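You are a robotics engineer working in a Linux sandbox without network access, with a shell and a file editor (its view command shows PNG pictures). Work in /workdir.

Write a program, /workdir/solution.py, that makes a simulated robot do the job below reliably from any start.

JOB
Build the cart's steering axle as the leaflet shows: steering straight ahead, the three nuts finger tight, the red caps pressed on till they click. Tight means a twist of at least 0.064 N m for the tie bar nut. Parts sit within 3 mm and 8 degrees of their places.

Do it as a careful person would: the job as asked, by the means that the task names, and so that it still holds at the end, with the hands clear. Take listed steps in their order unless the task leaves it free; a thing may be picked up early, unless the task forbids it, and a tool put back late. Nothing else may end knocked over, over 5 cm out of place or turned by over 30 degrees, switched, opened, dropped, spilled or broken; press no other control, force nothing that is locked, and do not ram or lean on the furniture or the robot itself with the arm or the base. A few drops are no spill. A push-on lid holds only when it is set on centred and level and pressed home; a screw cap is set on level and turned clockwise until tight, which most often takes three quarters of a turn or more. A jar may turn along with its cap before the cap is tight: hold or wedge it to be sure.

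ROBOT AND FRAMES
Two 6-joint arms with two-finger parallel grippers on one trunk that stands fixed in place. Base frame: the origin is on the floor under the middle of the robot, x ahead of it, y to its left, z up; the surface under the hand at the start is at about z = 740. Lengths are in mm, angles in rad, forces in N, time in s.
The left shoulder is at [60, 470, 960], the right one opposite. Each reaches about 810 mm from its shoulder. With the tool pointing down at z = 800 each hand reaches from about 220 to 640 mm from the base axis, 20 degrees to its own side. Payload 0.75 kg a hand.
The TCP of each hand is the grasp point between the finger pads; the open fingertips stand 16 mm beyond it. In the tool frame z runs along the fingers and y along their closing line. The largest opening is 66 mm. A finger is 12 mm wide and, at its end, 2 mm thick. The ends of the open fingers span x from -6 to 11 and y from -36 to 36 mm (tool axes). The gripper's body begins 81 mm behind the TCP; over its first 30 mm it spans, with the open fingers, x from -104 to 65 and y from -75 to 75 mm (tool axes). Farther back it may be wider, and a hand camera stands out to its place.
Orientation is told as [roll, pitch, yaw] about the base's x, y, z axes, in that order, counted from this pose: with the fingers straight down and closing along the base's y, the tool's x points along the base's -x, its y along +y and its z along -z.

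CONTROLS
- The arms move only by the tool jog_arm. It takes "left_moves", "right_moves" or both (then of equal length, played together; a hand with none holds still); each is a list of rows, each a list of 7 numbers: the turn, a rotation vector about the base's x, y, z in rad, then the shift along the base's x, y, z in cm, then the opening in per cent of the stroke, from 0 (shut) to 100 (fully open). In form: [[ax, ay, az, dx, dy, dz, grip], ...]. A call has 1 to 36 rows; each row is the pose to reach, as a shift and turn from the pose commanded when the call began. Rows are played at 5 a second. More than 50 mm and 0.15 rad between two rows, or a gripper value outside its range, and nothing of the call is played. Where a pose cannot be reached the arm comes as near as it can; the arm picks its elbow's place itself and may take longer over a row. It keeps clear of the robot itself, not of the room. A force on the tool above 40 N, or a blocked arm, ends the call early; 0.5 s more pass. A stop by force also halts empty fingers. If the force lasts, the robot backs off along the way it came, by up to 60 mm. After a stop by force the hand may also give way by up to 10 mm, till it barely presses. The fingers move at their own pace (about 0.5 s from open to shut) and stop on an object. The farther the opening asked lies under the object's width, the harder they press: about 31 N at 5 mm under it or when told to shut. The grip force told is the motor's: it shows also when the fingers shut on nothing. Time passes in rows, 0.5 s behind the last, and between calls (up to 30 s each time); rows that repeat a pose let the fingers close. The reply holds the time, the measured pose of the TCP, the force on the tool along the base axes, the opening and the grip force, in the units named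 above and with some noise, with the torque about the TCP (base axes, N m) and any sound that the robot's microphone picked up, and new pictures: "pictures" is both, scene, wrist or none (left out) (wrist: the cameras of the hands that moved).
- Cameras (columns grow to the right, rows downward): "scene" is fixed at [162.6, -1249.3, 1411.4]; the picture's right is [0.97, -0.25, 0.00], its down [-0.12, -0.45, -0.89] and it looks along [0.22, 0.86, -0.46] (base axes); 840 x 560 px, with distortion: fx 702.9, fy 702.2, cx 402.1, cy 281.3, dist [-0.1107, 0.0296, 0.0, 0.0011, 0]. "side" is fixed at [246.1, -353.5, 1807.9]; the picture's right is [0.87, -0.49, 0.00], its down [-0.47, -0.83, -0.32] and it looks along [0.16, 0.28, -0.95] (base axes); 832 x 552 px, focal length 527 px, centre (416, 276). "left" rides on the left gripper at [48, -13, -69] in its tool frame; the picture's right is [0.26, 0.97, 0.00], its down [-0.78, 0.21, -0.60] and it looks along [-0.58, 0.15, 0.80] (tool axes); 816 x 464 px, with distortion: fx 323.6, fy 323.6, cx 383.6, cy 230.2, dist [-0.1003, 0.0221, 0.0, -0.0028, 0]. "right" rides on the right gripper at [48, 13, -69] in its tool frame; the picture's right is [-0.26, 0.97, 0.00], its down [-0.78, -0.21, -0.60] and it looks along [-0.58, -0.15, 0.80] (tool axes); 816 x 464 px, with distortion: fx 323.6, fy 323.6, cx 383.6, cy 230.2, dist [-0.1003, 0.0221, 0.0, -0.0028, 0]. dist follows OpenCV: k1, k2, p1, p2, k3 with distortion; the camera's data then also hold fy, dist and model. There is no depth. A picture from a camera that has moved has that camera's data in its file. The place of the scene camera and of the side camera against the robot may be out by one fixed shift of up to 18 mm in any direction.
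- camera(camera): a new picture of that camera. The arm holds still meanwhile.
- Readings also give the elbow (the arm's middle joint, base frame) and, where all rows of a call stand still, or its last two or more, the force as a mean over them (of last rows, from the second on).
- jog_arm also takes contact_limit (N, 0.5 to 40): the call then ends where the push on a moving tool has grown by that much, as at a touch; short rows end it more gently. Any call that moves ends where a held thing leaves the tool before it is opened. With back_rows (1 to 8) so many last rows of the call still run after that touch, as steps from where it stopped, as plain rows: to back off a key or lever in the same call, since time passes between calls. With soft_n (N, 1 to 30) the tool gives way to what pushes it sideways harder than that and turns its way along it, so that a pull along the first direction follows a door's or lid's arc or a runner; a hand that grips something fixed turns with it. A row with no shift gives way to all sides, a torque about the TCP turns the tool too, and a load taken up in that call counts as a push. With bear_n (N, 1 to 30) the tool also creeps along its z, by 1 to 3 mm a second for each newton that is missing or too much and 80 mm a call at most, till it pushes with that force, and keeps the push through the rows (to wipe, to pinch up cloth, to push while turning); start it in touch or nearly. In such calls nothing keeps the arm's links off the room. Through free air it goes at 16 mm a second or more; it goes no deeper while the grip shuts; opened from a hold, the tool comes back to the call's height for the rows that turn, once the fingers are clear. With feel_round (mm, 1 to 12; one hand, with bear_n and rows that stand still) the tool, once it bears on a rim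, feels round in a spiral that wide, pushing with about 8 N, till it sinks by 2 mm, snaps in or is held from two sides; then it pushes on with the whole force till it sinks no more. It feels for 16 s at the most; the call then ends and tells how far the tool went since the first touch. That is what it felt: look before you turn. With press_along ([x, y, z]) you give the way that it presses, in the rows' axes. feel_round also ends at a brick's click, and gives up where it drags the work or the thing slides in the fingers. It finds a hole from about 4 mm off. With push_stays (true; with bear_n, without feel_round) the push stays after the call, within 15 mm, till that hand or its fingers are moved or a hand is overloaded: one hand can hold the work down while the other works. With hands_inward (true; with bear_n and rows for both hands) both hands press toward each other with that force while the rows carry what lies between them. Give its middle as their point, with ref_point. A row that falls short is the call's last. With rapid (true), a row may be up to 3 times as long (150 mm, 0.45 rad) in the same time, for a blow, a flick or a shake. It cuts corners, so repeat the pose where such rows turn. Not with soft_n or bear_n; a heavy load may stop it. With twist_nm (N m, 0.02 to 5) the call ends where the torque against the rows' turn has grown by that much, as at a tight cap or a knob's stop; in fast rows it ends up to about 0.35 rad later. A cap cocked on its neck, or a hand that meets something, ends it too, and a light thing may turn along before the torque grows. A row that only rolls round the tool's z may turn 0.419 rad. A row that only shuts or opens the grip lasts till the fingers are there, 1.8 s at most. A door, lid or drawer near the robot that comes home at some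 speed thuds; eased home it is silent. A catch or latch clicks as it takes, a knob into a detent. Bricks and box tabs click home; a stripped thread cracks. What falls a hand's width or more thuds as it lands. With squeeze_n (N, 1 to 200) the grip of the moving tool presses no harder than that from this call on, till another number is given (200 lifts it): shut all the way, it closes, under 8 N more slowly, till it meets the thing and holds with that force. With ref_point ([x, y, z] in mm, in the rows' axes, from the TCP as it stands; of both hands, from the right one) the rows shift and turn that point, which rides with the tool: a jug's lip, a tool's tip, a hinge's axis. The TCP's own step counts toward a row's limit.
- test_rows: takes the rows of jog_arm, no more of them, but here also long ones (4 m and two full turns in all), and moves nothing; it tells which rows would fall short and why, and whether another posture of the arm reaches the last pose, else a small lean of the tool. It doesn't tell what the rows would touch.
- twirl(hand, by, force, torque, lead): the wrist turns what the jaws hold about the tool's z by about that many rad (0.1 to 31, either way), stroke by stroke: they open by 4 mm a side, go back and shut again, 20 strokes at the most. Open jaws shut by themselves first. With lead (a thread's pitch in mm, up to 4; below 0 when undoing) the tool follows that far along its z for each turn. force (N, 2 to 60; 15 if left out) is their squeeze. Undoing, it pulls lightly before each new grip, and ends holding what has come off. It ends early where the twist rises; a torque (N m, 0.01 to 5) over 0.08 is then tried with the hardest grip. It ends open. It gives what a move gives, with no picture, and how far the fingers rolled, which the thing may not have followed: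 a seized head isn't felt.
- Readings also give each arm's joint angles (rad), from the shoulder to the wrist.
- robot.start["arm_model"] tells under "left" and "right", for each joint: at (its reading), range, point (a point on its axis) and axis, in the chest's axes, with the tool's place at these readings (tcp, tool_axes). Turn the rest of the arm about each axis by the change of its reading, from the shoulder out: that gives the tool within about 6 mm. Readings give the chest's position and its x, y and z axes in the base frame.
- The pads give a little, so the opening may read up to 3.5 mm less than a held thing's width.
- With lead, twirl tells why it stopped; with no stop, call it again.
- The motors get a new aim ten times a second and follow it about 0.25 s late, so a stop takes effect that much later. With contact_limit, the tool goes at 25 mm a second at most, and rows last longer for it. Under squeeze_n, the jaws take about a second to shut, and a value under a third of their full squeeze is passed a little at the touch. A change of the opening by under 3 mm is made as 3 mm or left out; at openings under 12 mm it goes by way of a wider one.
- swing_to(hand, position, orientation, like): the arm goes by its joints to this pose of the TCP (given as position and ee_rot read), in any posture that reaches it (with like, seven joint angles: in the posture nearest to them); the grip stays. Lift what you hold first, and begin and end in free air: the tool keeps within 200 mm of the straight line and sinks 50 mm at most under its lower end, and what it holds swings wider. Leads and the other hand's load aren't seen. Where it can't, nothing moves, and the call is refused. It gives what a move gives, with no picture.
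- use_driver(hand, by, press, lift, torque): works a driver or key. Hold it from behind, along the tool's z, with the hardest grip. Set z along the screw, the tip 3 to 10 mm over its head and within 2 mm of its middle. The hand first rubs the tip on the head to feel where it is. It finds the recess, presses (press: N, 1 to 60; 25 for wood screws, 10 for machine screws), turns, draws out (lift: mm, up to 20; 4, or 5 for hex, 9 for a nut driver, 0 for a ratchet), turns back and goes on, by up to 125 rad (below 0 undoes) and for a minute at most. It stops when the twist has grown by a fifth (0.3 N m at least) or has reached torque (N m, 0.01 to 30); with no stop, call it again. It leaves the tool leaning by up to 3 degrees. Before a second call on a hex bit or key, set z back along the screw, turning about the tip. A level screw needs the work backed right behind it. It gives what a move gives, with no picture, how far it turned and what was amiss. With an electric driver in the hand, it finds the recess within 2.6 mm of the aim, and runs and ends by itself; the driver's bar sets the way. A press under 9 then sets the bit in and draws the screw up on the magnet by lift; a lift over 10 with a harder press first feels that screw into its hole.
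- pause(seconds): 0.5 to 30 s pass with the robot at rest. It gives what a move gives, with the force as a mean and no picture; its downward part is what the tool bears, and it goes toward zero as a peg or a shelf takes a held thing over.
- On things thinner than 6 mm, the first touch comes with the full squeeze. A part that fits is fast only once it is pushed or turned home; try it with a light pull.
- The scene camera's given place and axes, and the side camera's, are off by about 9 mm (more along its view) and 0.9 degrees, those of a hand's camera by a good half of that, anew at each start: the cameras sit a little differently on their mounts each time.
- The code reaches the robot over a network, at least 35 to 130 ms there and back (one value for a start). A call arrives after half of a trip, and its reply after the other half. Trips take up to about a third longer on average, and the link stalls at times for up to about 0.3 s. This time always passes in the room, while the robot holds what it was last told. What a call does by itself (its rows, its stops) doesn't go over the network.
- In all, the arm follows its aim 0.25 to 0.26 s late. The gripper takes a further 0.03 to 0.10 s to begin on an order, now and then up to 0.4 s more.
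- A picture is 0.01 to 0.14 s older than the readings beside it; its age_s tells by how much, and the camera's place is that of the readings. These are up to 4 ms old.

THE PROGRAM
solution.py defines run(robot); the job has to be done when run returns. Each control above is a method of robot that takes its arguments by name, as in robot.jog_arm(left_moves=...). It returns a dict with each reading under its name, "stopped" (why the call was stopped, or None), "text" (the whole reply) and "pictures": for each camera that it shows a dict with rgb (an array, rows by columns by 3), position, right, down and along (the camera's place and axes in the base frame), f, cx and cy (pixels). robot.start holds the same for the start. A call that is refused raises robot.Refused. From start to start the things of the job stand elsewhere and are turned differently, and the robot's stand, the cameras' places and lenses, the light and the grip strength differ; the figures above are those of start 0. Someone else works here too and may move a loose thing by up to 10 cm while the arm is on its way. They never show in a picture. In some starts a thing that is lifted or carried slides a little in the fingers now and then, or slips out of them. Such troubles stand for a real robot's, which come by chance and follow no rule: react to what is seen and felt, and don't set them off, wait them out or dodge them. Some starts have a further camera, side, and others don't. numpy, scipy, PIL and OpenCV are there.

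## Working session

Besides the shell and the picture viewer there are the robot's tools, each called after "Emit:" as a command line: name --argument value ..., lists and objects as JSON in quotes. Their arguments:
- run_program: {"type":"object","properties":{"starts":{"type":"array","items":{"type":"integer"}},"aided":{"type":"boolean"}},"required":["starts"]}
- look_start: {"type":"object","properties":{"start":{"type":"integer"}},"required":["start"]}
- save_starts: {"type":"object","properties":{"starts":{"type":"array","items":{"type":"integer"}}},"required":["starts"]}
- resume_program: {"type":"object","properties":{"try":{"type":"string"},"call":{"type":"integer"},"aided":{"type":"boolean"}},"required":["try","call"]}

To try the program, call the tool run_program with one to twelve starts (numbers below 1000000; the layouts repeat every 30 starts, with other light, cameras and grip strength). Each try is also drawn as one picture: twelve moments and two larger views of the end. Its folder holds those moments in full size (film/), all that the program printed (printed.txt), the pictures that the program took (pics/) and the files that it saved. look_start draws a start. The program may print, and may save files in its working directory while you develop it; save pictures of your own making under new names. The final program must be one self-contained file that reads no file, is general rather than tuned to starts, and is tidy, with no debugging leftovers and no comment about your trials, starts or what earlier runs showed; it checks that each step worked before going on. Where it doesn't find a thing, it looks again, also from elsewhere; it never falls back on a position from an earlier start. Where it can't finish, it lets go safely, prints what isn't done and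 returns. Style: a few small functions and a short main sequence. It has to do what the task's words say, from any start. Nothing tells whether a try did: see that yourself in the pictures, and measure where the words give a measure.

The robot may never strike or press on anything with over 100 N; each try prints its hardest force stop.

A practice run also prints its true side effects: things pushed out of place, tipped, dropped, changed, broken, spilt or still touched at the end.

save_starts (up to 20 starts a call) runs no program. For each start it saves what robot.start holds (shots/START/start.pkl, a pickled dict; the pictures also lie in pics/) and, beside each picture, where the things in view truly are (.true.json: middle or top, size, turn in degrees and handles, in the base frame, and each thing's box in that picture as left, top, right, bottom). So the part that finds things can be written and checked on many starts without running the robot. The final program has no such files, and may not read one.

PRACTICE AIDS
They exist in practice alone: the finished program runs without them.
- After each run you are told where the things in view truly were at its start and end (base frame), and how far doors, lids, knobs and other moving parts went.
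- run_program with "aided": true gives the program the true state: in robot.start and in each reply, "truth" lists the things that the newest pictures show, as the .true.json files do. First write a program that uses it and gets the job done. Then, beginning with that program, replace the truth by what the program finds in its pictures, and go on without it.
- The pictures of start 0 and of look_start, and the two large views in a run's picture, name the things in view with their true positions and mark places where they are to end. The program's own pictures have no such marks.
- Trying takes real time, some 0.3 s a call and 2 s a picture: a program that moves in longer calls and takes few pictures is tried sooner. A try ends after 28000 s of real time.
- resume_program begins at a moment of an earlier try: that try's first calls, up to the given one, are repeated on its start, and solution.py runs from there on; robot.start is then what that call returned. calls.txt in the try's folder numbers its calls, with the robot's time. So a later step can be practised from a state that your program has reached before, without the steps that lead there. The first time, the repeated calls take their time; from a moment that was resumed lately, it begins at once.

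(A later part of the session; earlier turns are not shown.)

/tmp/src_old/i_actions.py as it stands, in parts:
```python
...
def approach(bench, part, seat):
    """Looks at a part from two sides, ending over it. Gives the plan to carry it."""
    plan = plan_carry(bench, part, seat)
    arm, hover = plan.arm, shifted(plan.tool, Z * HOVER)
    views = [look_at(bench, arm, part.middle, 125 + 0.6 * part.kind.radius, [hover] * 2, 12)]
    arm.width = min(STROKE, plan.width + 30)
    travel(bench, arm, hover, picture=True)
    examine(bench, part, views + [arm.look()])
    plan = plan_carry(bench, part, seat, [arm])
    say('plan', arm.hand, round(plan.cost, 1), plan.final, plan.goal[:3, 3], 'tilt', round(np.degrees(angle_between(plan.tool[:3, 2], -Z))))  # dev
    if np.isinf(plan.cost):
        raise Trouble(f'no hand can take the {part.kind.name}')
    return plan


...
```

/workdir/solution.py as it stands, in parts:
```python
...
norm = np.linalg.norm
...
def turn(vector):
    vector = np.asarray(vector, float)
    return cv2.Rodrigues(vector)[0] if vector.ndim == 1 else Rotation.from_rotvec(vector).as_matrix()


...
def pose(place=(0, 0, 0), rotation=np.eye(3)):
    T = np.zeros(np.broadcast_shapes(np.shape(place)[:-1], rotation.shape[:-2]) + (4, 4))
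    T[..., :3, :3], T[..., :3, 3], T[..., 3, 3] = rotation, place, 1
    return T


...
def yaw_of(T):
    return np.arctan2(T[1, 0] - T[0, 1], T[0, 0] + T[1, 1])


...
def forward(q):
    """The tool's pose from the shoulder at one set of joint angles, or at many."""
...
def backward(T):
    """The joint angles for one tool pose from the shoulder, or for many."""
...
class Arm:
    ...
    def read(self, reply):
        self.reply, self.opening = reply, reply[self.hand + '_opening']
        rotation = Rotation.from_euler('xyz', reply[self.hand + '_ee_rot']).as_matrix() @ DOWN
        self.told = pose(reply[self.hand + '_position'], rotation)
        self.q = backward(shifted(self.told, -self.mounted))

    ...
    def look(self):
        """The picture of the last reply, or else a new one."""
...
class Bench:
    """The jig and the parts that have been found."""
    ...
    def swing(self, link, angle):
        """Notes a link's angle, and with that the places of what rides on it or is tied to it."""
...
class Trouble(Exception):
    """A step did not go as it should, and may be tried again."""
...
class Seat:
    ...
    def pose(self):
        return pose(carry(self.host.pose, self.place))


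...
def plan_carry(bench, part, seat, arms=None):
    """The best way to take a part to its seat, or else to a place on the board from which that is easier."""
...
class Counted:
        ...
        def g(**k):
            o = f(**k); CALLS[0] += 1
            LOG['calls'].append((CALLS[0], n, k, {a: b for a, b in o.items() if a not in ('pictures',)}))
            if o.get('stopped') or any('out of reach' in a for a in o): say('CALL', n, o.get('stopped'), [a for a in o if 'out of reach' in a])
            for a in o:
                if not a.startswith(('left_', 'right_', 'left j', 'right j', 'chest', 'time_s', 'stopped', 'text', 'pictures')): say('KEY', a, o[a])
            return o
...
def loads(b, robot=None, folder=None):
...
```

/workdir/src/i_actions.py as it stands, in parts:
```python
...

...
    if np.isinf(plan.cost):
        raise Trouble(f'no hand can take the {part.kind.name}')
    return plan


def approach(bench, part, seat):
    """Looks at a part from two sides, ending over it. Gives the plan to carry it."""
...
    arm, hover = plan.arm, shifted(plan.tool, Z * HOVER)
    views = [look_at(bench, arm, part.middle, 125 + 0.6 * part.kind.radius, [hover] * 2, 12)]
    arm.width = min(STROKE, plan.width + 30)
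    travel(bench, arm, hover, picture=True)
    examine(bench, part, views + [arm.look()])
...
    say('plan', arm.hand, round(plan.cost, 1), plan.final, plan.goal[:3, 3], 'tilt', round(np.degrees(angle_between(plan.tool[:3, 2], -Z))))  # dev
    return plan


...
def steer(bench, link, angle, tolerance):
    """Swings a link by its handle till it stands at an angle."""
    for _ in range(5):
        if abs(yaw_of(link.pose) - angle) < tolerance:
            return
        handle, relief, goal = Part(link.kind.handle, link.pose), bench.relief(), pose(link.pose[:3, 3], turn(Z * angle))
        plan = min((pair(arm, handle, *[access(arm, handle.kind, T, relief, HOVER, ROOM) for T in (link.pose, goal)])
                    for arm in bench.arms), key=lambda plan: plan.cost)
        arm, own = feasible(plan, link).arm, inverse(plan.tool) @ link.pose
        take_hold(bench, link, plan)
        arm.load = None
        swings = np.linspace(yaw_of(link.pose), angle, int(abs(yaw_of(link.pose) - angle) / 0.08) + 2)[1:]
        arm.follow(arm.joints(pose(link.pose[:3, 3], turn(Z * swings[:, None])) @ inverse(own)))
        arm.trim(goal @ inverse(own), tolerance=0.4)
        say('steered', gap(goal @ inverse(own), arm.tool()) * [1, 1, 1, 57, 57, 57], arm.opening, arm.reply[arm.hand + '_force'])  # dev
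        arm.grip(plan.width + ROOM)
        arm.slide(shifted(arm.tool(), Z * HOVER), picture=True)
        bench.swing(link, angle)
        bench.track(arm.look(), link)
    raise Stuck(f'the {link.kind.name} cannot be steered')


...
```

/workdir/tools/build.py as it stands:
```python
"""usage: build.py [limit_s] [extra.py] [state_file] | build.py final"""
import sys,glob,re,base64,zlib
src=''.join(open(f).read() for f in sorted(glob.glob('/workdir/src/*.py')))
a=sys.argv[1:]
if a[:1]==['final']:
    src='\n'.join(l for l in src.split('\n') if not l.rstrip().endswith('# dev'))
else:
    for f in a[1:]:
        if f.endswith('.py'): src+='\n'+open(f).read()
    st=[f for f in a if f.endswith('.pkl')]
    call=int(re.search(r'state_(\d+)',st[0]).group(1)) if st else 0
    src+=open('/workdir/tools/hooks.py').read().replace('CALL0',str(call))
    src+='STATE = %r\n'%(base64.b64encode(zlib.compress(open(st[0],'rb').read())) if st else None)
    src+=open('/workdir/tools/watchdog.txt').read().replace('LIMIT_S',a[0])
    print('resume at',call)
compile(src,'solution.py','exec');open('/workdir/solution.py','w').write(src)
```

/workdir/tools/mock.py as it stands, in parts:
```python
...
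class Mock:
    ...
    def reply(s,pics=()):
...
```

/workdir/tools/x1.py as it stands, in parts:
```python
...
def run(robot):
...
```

```bash
cd /workdir && python3 - <<'E'
def sub(f,a,b,n=1):
    s=open(f).read(); assert a in s,(f,a); open(f,'w').write(s.replace(a,b,n))
f='src/i_actions.py'
sub(f,"""    if np.isinf(plan.cost):
        raise Trouble(f'no hand can take the {part.kind.name}')
    return plan
""","""    return plan
""")
sub(f,"""    plan = plan_carry(bench, part, seat)
    arm, hover""","""    plan = feasible(plan_carry(bench, part, seat), part)
    arm, hover""")
sub(f,"plan = plan_carry(bench, part, seat, [arm])","plan = feasible(plan_carry(bench, part, seat, [arm]), part)")
sub(f,'''def approach(bench''','''def feasible(plan, part):
    if np.isinf(plan.cost):
        raise Trouble(f'no hand can take the {part.kind.name}')
    return plan


def approach(bench''')
sub(f,"""                    for arm in bench.arms), key=lambda plan: plan.cost)
        arm, own = plan.arm,""","""                    for arm in bench.arms), key=lambda plan: plan.cost)
        arm, own = feasible(plan, link).arm,""")
E
cat > tools/dry.py <<'E'
"""Dry run of the built solution against a mock with joint play and sag (no contact, no real pictures): catches crashes only."""
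import sys,re,os,tempfile,importlib.util
sys.path.insert(0,'/workdir/tools');import mock
spec=importlib.util.spec_from_file_location('m','/workdir/solution.py');m=importlib.util.module_from_spec(spec);spec.loader.exec_module(m)
import numpy as np
B=m.loads(m._zl.decompress(m._b64.b64decode(m.STATE)));A={a.hand:a for a in B.arms}
class M(mock.Mock):
    def __init__(s):
        super().__init__();s.s0=s.start;s.c={h:a.command.copy() for h,a in A.items()};s.q={h:a.q.copy() for h,a in A.items()};s.sync()
    def sync(s):
        for h,a in A.items(): T=m.forward(s.q[h]);s.p[h]=T[:3,3]+a.mounted;s.R[h]=T[:3,:3]
    def jog_arm(s,left_moves=None,right_moves=None,pictures=None,**k):
        hs=[]
        for h,rows in(('left',left_moves),('right',right_moves)):
            if rows is None: continue
            a=np.array([[0]*7]+rows,float);assert 1<=len(rows)<=36;assert np.linalg.norm(np.diff(a[:,3:6],axis=0),axis=1).max()<=5.0001
            T=m.forward(s.c[h])
            for r in a[1:]:
                s.c[h]=m.backward(m.pose(T[:3,3]+r[3:6]*10,m.turn(r[:3])@T[:3,:3]));s.q[h]=np.clip(s.q[h],s.c[h]+m.SAG-m.FRICTION,s.c[h]+m.SAG+m.FRICTION)
            s.g[h]=a[-1,6]*.66;hs.append(h)
        s.sync();return s.reply(hs if pictures else ())
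r0=M()
class W:
    Refused=r0.Refused;start=r0.reply()
    def __getattr__(s,n): return getattr(r0,n)
m.examine=lambda *a:None
def ch(bench,arm,w): arm.look();arm.opening=w
m.check_hold=ch
_t=m.Bench.track
def tr(s,v,h):
    a=m.yaw_of(h.pose);_t(s,v,h);s.swing(h,a);return np.zeros(3)
m.Bench.track=tr
_c=m.check_seat
def cs(b,p,s,v):
    try: _c(b,p,s,v)
    except m.Trouble:
        p.seat=s
        if p not in b.parts: b.parts.append(p)
m.check_seat=cs
os.chdir(tempfile.mkdtemp());m.run(W())
E
python3 tools/build.py 1500 tools/x1.py v/s0/state_0034.pkl; timeout 500 python3 tools/dry.py 2>&1 | grep -v "track\|down\|lined\|grasp\|gripped\|press\|cap -" | cut -c1-130 | tail -62
```

```text
resume at 34
[171] seat red cap 0.0 0.0 [0. 0. 0.]
[171] MARK red cap
[173] plan left 1.4 True [-0.   0.  64.7] tilt 23
[193] seat red cap 0.0 0.0 [0. 0. 0.]
[193] MARK red cap
[195] plan left 3.0 False [-100.   80.   -0.] tilt 15
[209] plan right 0.1 True [   0.  -140.    64.7] tilt 0
[221] bear 10 [ 0.01 -0.02  5.   -0.   -0.    0.  ] [0.7, -0.2, -0.4] 0.0
time_s: 0.0
left_position: [321.2, 147.2, 1062.0]
left_ee_rot: [0.012, 0.007, -0.002]
left_force: [-0.8, -0.1, -0.3]
left_torque: [0.02, -0.02, -0.04]
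left_opening: 66.0
left_gripper_force: 0.1
left_joint angles: [0.892, 0.202, 0.0, 1.302, -0.002, 1.651, 0.888]
left_elbow: [135.0, 378.0, 1242.1]
right_position: [329.1, -126.5, 1019.8]
right_ee_rot: [-0.012, 0.009, 0.002]
right_force: [0.7, -0.2, -0.4]
right_torque: [-0.01, -0.02, 0.01]
right_opening: 66.0
right_gripper_force: 0.0
right_joint angles: [0.906, 0.278, 0.0, 1.335, 0.0, 1.545, 0.904]
right_elbow: [146.0, -360.1, 1232.0]
chest position: [-0.1, -0.1, 960.0]
chest axes: [[1.0, 0.0, 0.0], [0.0, 1.0, 0.0], [0.0, 0.0, 1.0]]
[222] bear 25 [ 0.01 -0.02  5.   -0.   -0.    0.  ] [0.7, -0.2, -0.4] 0.0
time_s: 0.0
left_position: [321.2, 147.2, 1062.0]
left_ee_rot: [0.012, 0.007, -0.002]
left_force: [-0.8, -0.1, -0.3]
left_torque: [0.02, -0.02, -0.04]
left_opening: 66.0
left_gripper_force: 0.1
left_joint angles: [0.892, 0.202, 0.0, 1.302, -0.002, 1.651, 0.888]
left_elbow: [135.0, 378.0, 1242.1]
right_position: [329.1, -126.5, 1019.8]
right_ee_rot: [-0.012, 0.009, 0.002]
right_force: [0.7, -0.2, -0.4]
right_torque: [-0.01, -0.02, 0.01]
right_opening: 66.0
right_gripper_force: 0.0
right_joint angles: [0.906, 0.278, 0.0, 1.335, 0.0, 1.545, 0.904]
right_elbow: [146.0, -360.1, 1232.0]
chest position: [-0.1, -0.1, 960.0]
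chest axes: [[1.0, 0.0, 0.0], [0.0, 1.0, 0.0], [0.0, 0.0, 1.0]]
[225] MARK spacer
[227] plan right 2.2 True [80.   0.  36.7] tilt 30
[236] threading [-0.   0.  18.3  0.   0.   0. ] rise 26.3 [0.7, -0.2, -0.4]
[240] seat spacer -0.95 0.0 [0. 0. 0.]
[240] MARK spacer
[243] plan left 2.0 False [-100.   40.   -0.] tilt 0
[257] plan right 0.0 True [  80.  -140.    36.7] tilt 0
[266] threading [ 0.  -0.  18.3 -0.  -0.  -0. ] rise 26.3 [0.7, -0.2, -0.4]
[270] seat spacer -0.91 0.0 [0. 0. 0.]
[270] MARK spacer
[273] plan left 6.8 True [ 80.  140.   36.7] tilt 37
[282] threading [ 0.   0.  18.3 -0.  -0.   0. ] rise 26.3 [-0.8, -0.1, -0.3]
[286] seat spacer -0.88 0.0 [0. 0. 0.]
[286] MARK end
real s 18 cpu s 29
```

```bash
cd /workdir && wc -l src/*.py tools/*.py && ls runs | tail -20
```

```text
   168 src/a_geometry.py
   164 src/b_models.py
   134 src/c_view.py
   176 src/d_arm.py
    49 src/e_calibration.py
   332 src/f_finding.py
    88 src/g_moving.py
   102 src/h_planning.py
   251 src/i_actions.py
    16 tools/build.py
    40 tools/dry.py
    15 tools/ev.py
    57 tools/exp1.py
    51 tools/fingerfit.py
    47 tools/fitkin.py
    21 tools/geo.py
    78 tools/hooks.py
    63 tools/jigfit.py
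    20 tools/kin.py
   103 tools/lib.py
    38 tools/mock.py
    17 tools/o2.py
    31 tools/ortho.py
     9 tools/redo.py
    67 tools/sfm.py
    48 tools/shape.py
    31 tools/x1.py
    21 tools/x2.py
     7 tools/x_survey.py
  2244 total
004_start0
005_start0
005_start13
005_start22
006_start0
007_start13
007_start22
007_start34
007_start47
008_start0
008_start15
008_start23
008_start24
008_start4
008_start7
009_start0
010_start0
011_start0
012_start0
013_start0
```

```bash
cd /workdir && cat src/a_geometry.py src/b_models.py src/c_view.py
```

```text
"""Builds the cart's steering axle as its leaflet shows, with two arms and their hand cameras.

All places are in the jig's frame: the origin lies on the board under the middle kingpin, x points
away from the robot, y to its left and z up. Lengths are in mm and angles in rad.
"""
import functools
import itertools

import cv2
import numpy as np
from scipy import ndimage
from scipy.spatial import ConvexHull
from scipy.spatial.transform import Rotation

X, Y, Z = np.eye(3)
DOWN = np.diag([-1.0, 1.0, -1.0])
norm = np.linalg.norm


# ---------------------------------------------------------------- poses and solids

def unit(v):
    return v / np.maximum(norm(v, axis=-1, keepdims=True), 1e-12)


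def turn(vector):
    vector = np.asarray(vector, float)
    return cv2.Rodrigues(vector)[0] if vector.ndim == 1 else Rotation.from_rotvec(vector).as_matrix()


def turn_of(rotation):
    return Rotation.from_matrix(rotation[:3, :3]).as_rotvec()


def pose(place=(0, 0, 0), rotation=np.eye(3)):
    T = np.zeros(np.broadcast_shapes(np.shape(place)[:-1], rotation.shape[:-2]) + (4, 4))
    T[..., :3, :3], T[..., :3, 3], T[..., 3, 3] = rotation, place, 1
    return T


def nudge(six):
    """The pose made of a shift and a rotation vector."""
    return pose(six[:3], turn(six[3:]))


def inverse(T):
    return pose(-T[:3, :3].T @ T[:3, 3], T[:3, :3].T)


def carry(T, points):
    return np.asarray(points, float) @ np.swapaxes(T[..., :3, :3], -1, -2) + (T[:3, 3] if T.ndim == 2 else T[..., None, :3, 3])


def shifted(T, by):
    return pose(T[..., :3, 3] + by, T[..., :3, :3])


def wrap(angle):
    return (angle + np.pi) % (2 * np.pi) - np.pi


def yaw_of(T):
    return np.arctan2(T[1, 0] - T[0, 1], T[0, 0] + T[1, 1])


def angle_between(a, b):
    return np.arccos(np.clip(unit(a) @ unit(b), -1, 1))


def righting(axis):
    """The smallest rotation that takes this axis to the vertical."""
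    return turn(unit(np.cross(axis, Z) + 1e-9 * X) * angle_between(axis, Z))


class Solid:
    """A convex solid of one colour, with sample points along its edges."""

    def __init__(self, colour, corners, step=2.5):
        hull = ConvexHull(corners)
        self.colour, self.corners = colour, hull.points[hull.vertices]
        self.planes = np.unique(hull.equations.round(5), axis=0)
        self.middle = (self.corners.min(0) + self.corners.max(0)) / 2
        self.radius = norm(self.corners - self.middle, axis=1).max()
        rows = []
        for face, corner in itertools.product(range(len(hull.simplices)), range(3)):
            other = hull.neighbors[face, corner]
            first, second = hull.equations[face, :3], hull.equations[other, :3]
            if other > face and first @ second < 0.9999:
                a, b = hull.points[np.delete(hull.simplices[face], corner)]
                count = max(1, round(norm(b - a) / step))
                rows += [[a + (b - a) * (i + 0.5) / count, unit(b - a), first, second] for i in range(count)]
        self.samples = np.array(rows).transpose(1, 0, 2)

    def surface(self, cell):
        """Patches of the faces, about a cell wide: their middles, and their normals times their areas."""
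        hull, random = ConvexHull(self.corners), np.random.default_rng(0)
        a, b, c = hull.points[hull.simplices].transpose(1, 0, 2)
        areas = norm(np.cross(b - a, c - a), axis=1) / 2
        faces = random.choice(len(areas), 20000, p=areas / areas.sum())
        points = (hull.points[hull.simplices[faces]] * random.dirichlet(np.ones(3), len(faces))[..., None]).sum(1)
        normals = hull.equations[faces, :3]
        keys = np.c_[np.floor((points - self.middle) / cell), (1.3 * normals).round()]
        groups = np.unique(keys, axis=0, return_inverse=True)[1].ravel()
        sums = np.array([np.bincount(groups, column) for column in np.c_[points, normals, np.ones(len(faces))].T]).T
        sums = sums[sums[:, 6] > 0.15 * np.median(sums[:, 6])]
        return sums[:, :3] / sums[:, 6:], sums[:, 3:6] * areas.sum() / len(faces)

    def outline(self, eye):
        """Points and tangents of the silhouette as seen from the eye."""
        points, tangents, first, second = self.samples
        a, b = ((eye - points) * first).sum(1), ((eye - points) * second).sum(1)
        edge = a * b < 0
        sign = np.sign((np.cross(points - eye, tangents) * (first + second)).sum(1))
        return points[edge], (tangents * sign[:, None])[edge]

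    def depth(self, eye, rays):
        """How far each ray goes till it meets the solid."""
        far = np.full(len(rays), np.inf)
        to = self.middle - eye
        along = rays @ to
        near = np.flatnonzero((to @ to - along ** 2 < self.radius ** 2) & (along > -self.radius))
        if len(near):
            slope = rays[near] @ self.planes[:, :3].T + 1e-12
            t = -(self.planes[:, :3] @ eye + self.planes[:, 3]) / slope
            enter, leave = np.where(slope < 0, t, 0).max(1), np.where(slope > 0, t, np.inf).min(1)
            far[near] = np.where(enter < leave, enter, np.inf)
        return far


def thinned(points, cell):
    return points[np.unique((points / cell).round(), axis=0, return_index=True)[1]]


def circle(x, y, radius, sides=32):
    angles = np.arange(sides) * 2 * np.pi / sides
    return np.c_[x + radius * np.cos(angles), y + radius * np.sin(angles)]


def rounded(x0, x1, y0, y1, radius):
    return np.vstack([circle(x, y, radius, 16) for x in (x0 + radius, x1 - radius) for y in (y0 + radius, y1 - radius)])


def plate(colour, z0, z1, *outlines, step=2.5):
    points = np.vstack(outlines)
    return Solid(colour, np.vstack([np.c_[points, np.full(len(points), z)] for z in (z0, z1)]), step)


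def box(colour, x0, x1, y0, y1, z0, z1, step=2.5):
    return plate(colour, z0, z1, list(itertools.product((x0, x1), (y0, y1))), step=step)


def lathe(colour, profile, x=0, y=0, place=np.eye(4), sides=32):
    """A turned solid from its (radius, height) profile."""
    rings = [np.c_[circle(x, y, radius, sides), np.full(sides, z)] for radius, z in profile]
    return Solid(colour, carry(place, np.vstack(rings)), 1.5)


def cast(eye, rays, scene):
    """For each ray the distance to the first solid of the scene, and that solid's colour."""
    far, colour = np.full(len(rays), np.inf), np.full(len(rays), '', 'U8')
    for solids, T in scene:
        own_eye, own_rays = (eye - T[:3, 3]) @ T[:3, :3], rays @ T[:3, :3]
        for solid in solids:
            depth = solid.depth(own_eye, own_rays)
            colour[depth < far] = solid.colour
            far = np.minimum(far, depth)
    return far, colour

# ---------------------------------------------------------------- what things look like

WOODS = {'board', 'table', 'block'}
WOOD_COLOURS = {'board': np.array([200.0, 168.0, 108.0]), 'table': np.array([165.0, 122.0, 72.0])}

# For finding edges: signals of the linear channels that fall at a thing's outline, and the backgrounds where they do.
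SIGNALS = {
    'black': (lambda r, g, b: -25 * r ** 0.55, WOODS | {'stand'}),
    'board': (lambda r, g, b: 35 * g ** 0.62, {'table'}),
    'block': (lambda r, g, b: -18 * g ** 0.62, {'board'}),
    'white': (lambda r, g, b: 45 * (b + 0.02) / (r + 0.04), WOODS | {'mirror', 'rim', 'stand'}),
    'red': (lambda r, g, b: 30 * (0.8 * r - 1.3 * g), WOODS | {'black', 'mirror', 'white', 'hand'}),
    'orange': (lambda r, g, b: 30 * (0.8 * r - 1.2 * g), WOODS | {'black', 'mirror', 'hand'}),
    'blue': (lambda r, g, b: 30 * (b - 0.7 * r), WOODS | {'black', 'brass', 'mirror', 'hand'}),
    'brass': (lambda r, g, b: -60 * (b + 0.01) / (g + 0.02), WOODS | {'black', 'blue', 'white', 'hand'}),
}

# For finding things: margins that are over 0 on a colour, and over 1 where it is plain.
TESTS = {
    'black': lambda r, g, b: np.minimum((62 - r) / 15, (1.6 * r + 20 - b) / 6),
    'white': lambda r, g, b: np.minimum((b - 0.655 * r) / (0.05 * r + 1), np.minimum(r - 62, 1.15 * r - b) / 12),
    'rim': lambda r, g, b: TESTS['white'](r, g, b),
    'red': lambda r, g, b: np.minimum((0.68 * r - 14 - g) / 6, (0.18 * r + 1 - g + b) / (0.04 * r + 1)),
    'orange': lambda r, g, b: np.minimum((0.6 * r - 6 - g) / 8, (g - b - 0.2 * r) / (0.04 * r + 1)),
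    'blue': lambda r, g, b: np.minimum(b - 1.1 * r - 12, b - g - 10) / 6,
    'brass': lambda r, g, b: np.minimum((0.5 * g - 2 - b) / (0.05 * g + 1), (g - 0.56 * r) / 4),
    'wood': lambda r, g, b: np.minimum((0.655 * r - b) / (0.05 * r + 1), (r - 45) / 15),
}

LOOKALIKES = {'white': ['rim'], 'rim': ['white'], 'brass': ['rim', 'white', 'black', 'block', 'stand'], 'orange': ['block', 'stand']}

TABLE_TOP, BEAM_TOP, PIN_TOP = -12.0, 24.7, 74.7
BOARD_X, BOARD_Y = (-134.4, 184.0), (-419.0, 419.0)
PINS, LEVER, PLATE, STUD_TOP, HUB_TOP = (-140.0, 0.0, 140.0), 80.0, 4.0, 30.3, 32.0
PEGS, BAR_REST = [(-43.4, y, 9.0) for y in (-232, -284, -336)], (152.6, 0.0, 14.0)


def both(function):
    return [solid for side in (-1, 1) for solid in function(side)]


def beam():
    section = rounded(-12.5, 12.5, 0, BEAM_TOP, 2)
    tube = Solid('black', [(x, y, z) for x, z in section for y in (-165, 165)])
    tabs = [plate('black', 0, 2.3, rounded(-45, 45, y - 14, y + 14, 4)) for y in (-85, 85)]
    pins = [lathe('mirror', [(6, BEAM_TOP), (6, PIN_TOP - 1.5), (4.6, PIN_TOP - 0.3)], 0, y) for y in PINS]
    return [tube] + tabs + pins + [lathe('white', [(4.8, PIN_TOP - 0.3), (4.8, PIN_TOP)], 0, y) for y in PINS]


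def blocks(side):
    return [box('block', -23, 23, side * 165.5, side * 175.5, 0, 17.4),
            *both(lambda end: [box('block', end * 13, end * 23, side * 110.5, side * 165.5, 0, 17.4)]),
            box('stand', 132, 173, side * 94, side * 106, 0, 14), box('stand', 44, 65, side * 315, side * 326, 0, 11)]


def finger(side):
    """A finger in the tool's frame at no opening: its tip exactly, the rest generously."""
    def frustum(colour, *faces):
        return Solid(colour, [(x, side * y, z) for xs, ys, z in faces for x in xs for y in ys], 1.0)
    bulge = [(x, side * y, z) for x, z in circle(8, -42, 19, 12) for y in (5, 30)]
    return [frustum('black', ((-1.6, 8.4), (0, 1.7), 15.8), ((-15, 15.2), (3.6, 19), -22)),
            frustum('hand', ((-14, 16), (3, 19), -17), ((-28, 22), (7, 40), -81)), Solid('hand', bulge, 10)]


JIG = [box('table', -190, 480, -750, 750, -40, TABLE_TOP, 200), box('board', *BOARD_X, *BOARD_Y, TABLE_TOP, 0, 10),
       *beam(), *both(blocks), lathe('block', [(12.7, 0), (12.7, 21)], -95, -125),
       *[lathe('stand', [(6.5, 0), (6.5, 9)], x, y) for x, y, _ in PEGS]]
FINGERS = {side: finger(side) for side in (-1, 1)}
FINGER_SKIN = np.vstack([thinned(solid.samples[0], cell) for solid, cell in zip(FINGERS[1], (4, 10, 12))])
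BODY_SKIN = np.mgrid[-104:65:7j, -75:75:7j, -81:-150:2j].reshape(3, -1).T


class Kind:
    """A kind of part. Its frame lies as it is fitted, with the origin at the lower mouth of its bore.

    A grip is the point between the pads, the closing direction, the width and a cost.
    A round part looks the same after one of its so many turns, and an even one also upside down.
    A link swings on a kingpin, and is steered by its handle.
    """

    def __init__(self, name, colour, solids, grips, turns=1, even=False, rests=(0,), marks=None, handle=None):
        self.name, self.colour, self.solids, self.turns, self.even = name, colour, solids, turns, even
        self.grips, self.handle = grips, handle and Kind(name, colour, solids, handle, marks=[None])
        self.rests = [[tilt] for tilt in rests]
        self.slants = [0.4, 0.8, 1.2, 1.9, 2.3, 2.7] if turns > 1 else [0.1, 0.2, 0.35, 0.55]
        corners = np.vstack([solid.corners for solid in solids])
        self.middle, self.height = (corners.min(0) + corners.max(0)) / 2, corners[:, 2].max()
        self.radius = norm(corners - self.middle, axis=1).max()
        self.skin = thinned(np.vstack([solid.samples[0] for solid in solids]), 3.5 if self.radius < 100 else 6)
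        self.marks = marks or [self.open_surface(solid) for solid in solids if solid.colour in TESTS]

    def open_surface(self, solid):
        """The patches of one of its solids that no other hides."""
        points, areas = solid.surface(np.clip(self.radius / 4.5, 2, 0.6 * solid.radius))
        hidden = [(points @ other.planes[:, :3].T + other.planes[:, 3] < 0.02).all(1) for other in self.solids if other is not solid]
        keep = ~np.any(hidden + [np.zeros(len(points), bool)], 0)
        return solid.colour, (points - 0.9 * unit(areas))[keep], areas[keep] * (3 if solid.colour == 'brass' else 1)


def faced_ring(radius, height):
    """A ring of which only the faces have a colour of their own."""
    return [lathe('rim', [(radius - 0.05, 0.1), (radius - 0.05, height - 0.1)]),
            *[lathe('white', [(radius, z), (radius, z + 0.1)]) for z in (0, height - 0.1)]]


def hub_and_stud():
    return [lathe('black', [(10.7, 0), (10.7, HUB_TOP)]),
            lathe('brass', [(4, PLATE), (4, STUD_TOP - 1.4), (2.6, STUD_TOP)], LEVER)]


def plate_grips(x, width):
    return [((x, 0, 1.5), side * Y, width, 0) for side in (-1, 1)]


def across(width, *heights):
    return [(Z * height, Y, width, 0.3 * rank) for rank, height in enumerate(heights)]


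def hub_grips(weight):
    """Grips on a hub, the better the more they close along the line to where its weight lies."""
    return [(Z * height, (*closing, 0), 21.6, cost + abs(closing @ (weight[1], -weight[0])) / 10)
            for closing in circle(0, 0, 1, 24) for height, cost in ((17, 0), (25, 0.7))]


def knuckle(name, side):
    outward = pose(Z * 17, turn(-X * side * np.pi / 2))
    solids = [plate('black', 0, PLATE, circle(0, 0, 11), circle(LEVER, 0, 11)), *hub_and_stud(),
              lathe('black', [(9, 5), (9, 16.6)], place=outward), lathe('white', [(5.9, 16.6), (5.9, 66)], place=outward)]
    return Kind(name, 'black', solids, hub_grips((18, 14 * side)), handle=plate_grips(64, 22))


def yoke():
    waist = [(x, side * y) for x, y in ((-40, 16), (-12, 23), (20, 23)) for side in (-1, 1)]
    solids = [plate('black', 0, PLATE, outline) for outline in (rounded(-94, -10, -16, 16, 12.5), [*waist, *rounded(50, 92, -15.3, 15.3, 12)])]
    return Kind('yoke', 'black', solids + hub_and_stud(), hub_grips((4, 0)), handle=plate_grips(-70, 32))


def tie_bar():
    solids = [plate('black', 0, PLATE, circle(0, y, 11), rounded(-11, 11, -20, 20, 1)) for y in (-140, 140)]
    bulge = plate('black', 0, PLATE, circle(0, 0, 17), rounded(-11, 11, -32, 32, 1))
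    grips = [(Z * 0.5, turn(Y * twist)[:, 0] * side, 34.0, 4 * abs(twist)) for twist in np.arange(-0.42, 0.43, 0.07) for side in (-1, 1)]
    return Kind('tie bar', 'black', solids + [bulge], grips)


def leaflet():
    slope = pose(Z * TABLE_TOP, turn(-Y * 1.08))
    paper = [(x, y, 0) for x in (4, 30, 70) for y in (-200, 200)] + [(4, y, 0) for y in range(-180, 181, 30)]
    around = [(-7, y, TABLE_TOP) for y in range(-200, 201, 40)] + [(x, y, TABLE_TOP) for x in (0, 8) for y in (-212, 212)]
    marks = [('white', carry(slope, paper), np.tile(slope[:3, 2], (len(paper), 1))), ('wood', np.array(around), np.tile(Z, (len(around), 1)))]
    sheet = carry(slope, box('paper', 0, 290, -206, 206, -3, 0, 100).corners)
    return Kind('leaflet', 'white', [Solid('paper', np.vstack([sheet, sheet * (1, 1, 0) + (20, 0, TABLE_TOP)]), 50)], [], marks=marks)


COLLAR = Kind('thrust collar', 'white', faced_ring(12.3, 8), across(24.6, 5, 7), 24, True, (0, np.pi / 2))
WASHER = Kind('washer', 'white', faced_ring(10.5, 2), across(21, 1, 2.6), 24, True)
SPACER = Kind('spacer', 'blue', [lathe('blue', [(7.8, 0), (7.8, 10)])], across(15.6, 5.5, 7.5), 24, True, (0, np.pi / 2))
CAP = Kind('red cap', 'red', [lathe('red', [(11, 0), (11, 11.5), (9, 14)])], across(22, 7, 9), 24, rests=(0, np.pi / 2, np.pi))
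NUT = Kind('nut', 'brass', [lathe('brass', [(7.4, 0), (7.4, 5.5)], sides=6), lathe('brass', [(6.2, 5), (6.2, 7.5), (5.5, 8)])],
           across(13, 4.5) + [(Z * 4, X, 14.6, 3)], 6, rests=(0, np.pi / 2, np.pi))
DRAWBAR_PIN = Kind('drawbar pin', 'orange', [lathe('mirror', [(4, 0), (4, 30)]), lathe('orange', [(10, 30), (10, 42), (8.5, 44)])],
                   across(20, 36), 24, rests=(0, 1.37, np.pi))
BEAM = Kind('beam', 'black', JIG[1:], [], marks=[None])
YOKE, TIE_BAR, LEAFLET = yoke(), tie_bar(), leaflet()
RIGHT_KNUCKLE, LEFT_KNUCKLE = knuckle('right knuckle', -1), knuckle('left knuckle', 1)

# ---------------------------------------------------------------- pictures

class View:
    """A hand camera's picture, with the camera's pose and the fingers that stand in it."""

    def __init__(self, picture, q, opening, mount):
        self.rgb, self.q, self.opening, self.mount = picture['rgb'], q, opening, mount
        self.camera, self.tool, self.fingers, self.gain = None, None, [], None
        self.focal = np.array([picture['f'], picture.get('fy', picture['f'])])
        self.centre = np.array([picture['cx'], picture['cy']]) - 0.5
        self.dist = np.array(picture.get('dist', np.zeros(5)), float)
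        self.signals, self.smooth = {}, cv2.GaussianBlur(self.rgb, (0, 0), 0.9)

    @property
    def eye(self):
        return self.camera[:3, 3]

    def flat(self, points, camera=None):
        """Undistorted picture coordinates of points."""
        seen = carry(inverse(self.camera if camera is None else camera), points)
        return seen[..., :2] / np.maximum(seen[..., 2:], 1.0)

    def distort(self, flat):
        k1, k2, p1, p2, k3 = self.dist
        x, y = flat[..., 0], flat[..., 1]
        r = np.minimum(x * x + y * y, 3.5)
        gain = 1 + r * (k1 + r * (k2 + r * k3))
        bent = np.stack([x * gain + 2 * p1 * x * y + p2 * (r + 2 * x * x),
                         y * gain + 2 * p2 * x * y + p1 * (r + 2 * y * y)], -1)
        return bent * self.focal + self.centre

    def pixels(self, points):
        return self.distort(self.flat(points))

    def inside(self, pixels, margin=2):
        return ((pixels >= margin) & (pixels <= np.array(self.rgb.shape[1::-1]) - 1 - margin)).all(-1)

    def aims_near(self, place):
        return angle_between(place - self.eye, self.tool[:3, :3] @ (-0.25, 0, 0.96)) < 0.45

    def rays(self, flat):
        return unit(np.c_[flat, np.ones(len(flat))] @ self.camera[:3, :3].T)

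    def signal(self, colour):
        """An image that falls at the outline of things of this colour."""
        if colour not in self.signals:
            linear = cv2.GaussianBlur((self.rgb * self.balance() / 200) ** 1.6, (0, 0), 0.7)
            self.signals[colour] = SIGNALS[colour][0](*linear.transpose(2, 0, 1)).astype('f4')
        return self.signals[colour]

    def colours(self, pixels):
        """The balanced red, green and blue at a grid of pixels."""
        return (self.sample(self.smooth, pixels) * self.balance()).transpose(2, 0, 1)

    def balance(self):
        """The gains that give the wood its usual colour."""
        if self.gain is None:
            flat = np.mgrid[-1.2:1.3:0.06, -0.7:0.7:0.05].reshape(2, -1).T
            flat = flat[self.inside(self.distort(flat))]
            met = cast(self.eye, self.rays(flat), [(JIG[:2], np.eye(4))] + self.fingers)[1]
            wood = 'board' if (met == 'board').sum() > 60 else 'table'
            u, v = self.distort(flat[met == wood]).astype(int).T
            colours = self.rgb[v, u].astype('f4')
            lit = colours[colours[:, 1] >= np.median(colours[:, 1])] if len(colours) > 30 else [WOOD_COLOURS[wood]]
            self.gain = (WOOD_COLOURS[wood] / np.maximum(np.median(lit, 0), 20)).astype('f4')
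        return self.gain

    def edges(self, solids, T, scene, reach):
        """Looks for a body's silhouette within so many pixels of where it is expected.

        Gives the visible silhouette points in the body's frame, their normals and the edges' places
        in undistorted coordinates, and whether an edge was found.
        """
        eye = carry(inverse(T), self.eye)
        outlines = [solid.outline(eye) for solid in solids]
        own, tangents = (np.vstack([outline[i] for outline in outlines]) for i in (0, 1))
        colours = np.repeat([solid.colour for solid in solids], [len(outline[0]) for outline in outlines])
        points, pixel = carry(T, own), 1 / self.focal[0]
        flat = self.flat(points)
        along = unit(self.flat(carry(T, own + 0.1 * tangents)) - flat)
        normals = np.c_[-along[:, 1], along[:, 0]]
        keep = self.inside(self.distort(flat), 4) & np.isin(colours, list(SIGNALS)) & (norm(flat, axis=1) < 1.8)
        own, points, flat, along, normals, colours = (a[keep] for a in (own, points, flat, along, normals, colours))
        probes = np.vstack([flat + normals * pixel * d for d in (-0.3, 1.0, 3.0)])
        far, met = (a.reshape(3, -1) for a in cast(self.eye, self.rays(probes), scene + self.fingers))
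        distance = norm(points - self.eye, axis=1)
        keep = (far[0] > distance - 4) & (met[0] == colours) & (far[1:] > distance - 12).all(0)
        keep &= np.array([{a, b} <= SIGNALS[c][1] for c, a, b in zip(colours, *met[1:])], bool)
        own, flat, along, normals, colours = (a[keep] for a in (own, flat, along, normals, colours))
        steps = np.arange(-reach - 1.5, reach + 1.6, 0.5)
        offset, found = np.zeros(len(own)), np.zeros(len(own), bool)
        for colour in set(colours):
            rows = np.flatnonzero(colours == colour)
            line = flat[rows, None] + normals[rows, None] * steps[:, None] * pixel
            profile = np.mean([self.sample(self.signal(colour), self.distort(line + along[rows, None] * d * pixel))
                               for d in (-1, 0, 1)], 0)
            offset[rows], found[rows] = steepest_fall(profile, steps, reach)
        return own, normals, flat + normals * offset[:, None] * pixel, found

    @staticmethod
    def sample(image, pixels):
        u, v = pixels.astype('f4').transpose(2, 0, 1)
        return cv2.remap(image, u, v, cv2.INTER_LINEAR, borderMode=cv2.BORDER_REPLICATE)

    def misses(self, edges, T, camera=None):
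        """How many pixels the found edges lie from the body's outline at this pose."""
        own, normals, places, found = edges
        return ((self.flat(carry(T, own), camera) - places) * normals).sum(1)[found] * self.focal[0]


def steepest_fall(profiles, steps, reach):
    """Where each profile falls most steeply, with a liking for the middle, and whether that is an edge."""
    fall, at = profiles[:, :-4] - profiles[:, 4:], steps[2:-2]
    rows = np.arange(len(fall))
    peaks = (fall[:, 1:-1] >= fall[:, :-2]) & (fall[:, 1:-1] > fall[:, 2:])
    best = 1 + (fall[:, 1:-1] * peaks / (1 + (at[1:-1] / reach) ** 2)).argmax(1)
    a, b, c = (fall[rows, best + i] for i in (-1, 0, 1))
    fine = np.clip(0.5 * (a - c) / np.minimum(a - 2 * b + c, -1e-6), -1, 1)
    return at[best] + 0.5 * fine, peaks[rows, best - 1] & (b > 1)


def solve(misses, start, mean, spread, scale, rounds=3):
    """Robust least squares on pixel misses, with a Gaussian prior. Gives the values and their covariance."""
    values, steps = np.array(start, float), np.diag(np.minimum(spread, 1.0) * 0.01)
    base = misses(values)
    slope = np.array([(misses(values + step) - base) / step.sum() for step in steps]).reshape(len(values), -1).T
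    for _ in range(rounds):
        miss = base + slope @ (values - start)
        weight = 1 / (1 + (miss / scale) ** 2) ** 2 / max(scale, 1.0) ** 2 / 2
        covariance = np.linalg.inv(slope.T @ (slope * weight[:, None]) + np.diag(spread ** -2.0))
        values = values - covariance @ (slope.T @ (weight * miss) + (values - mean) / spread ** 2)
    return values, covariance
```

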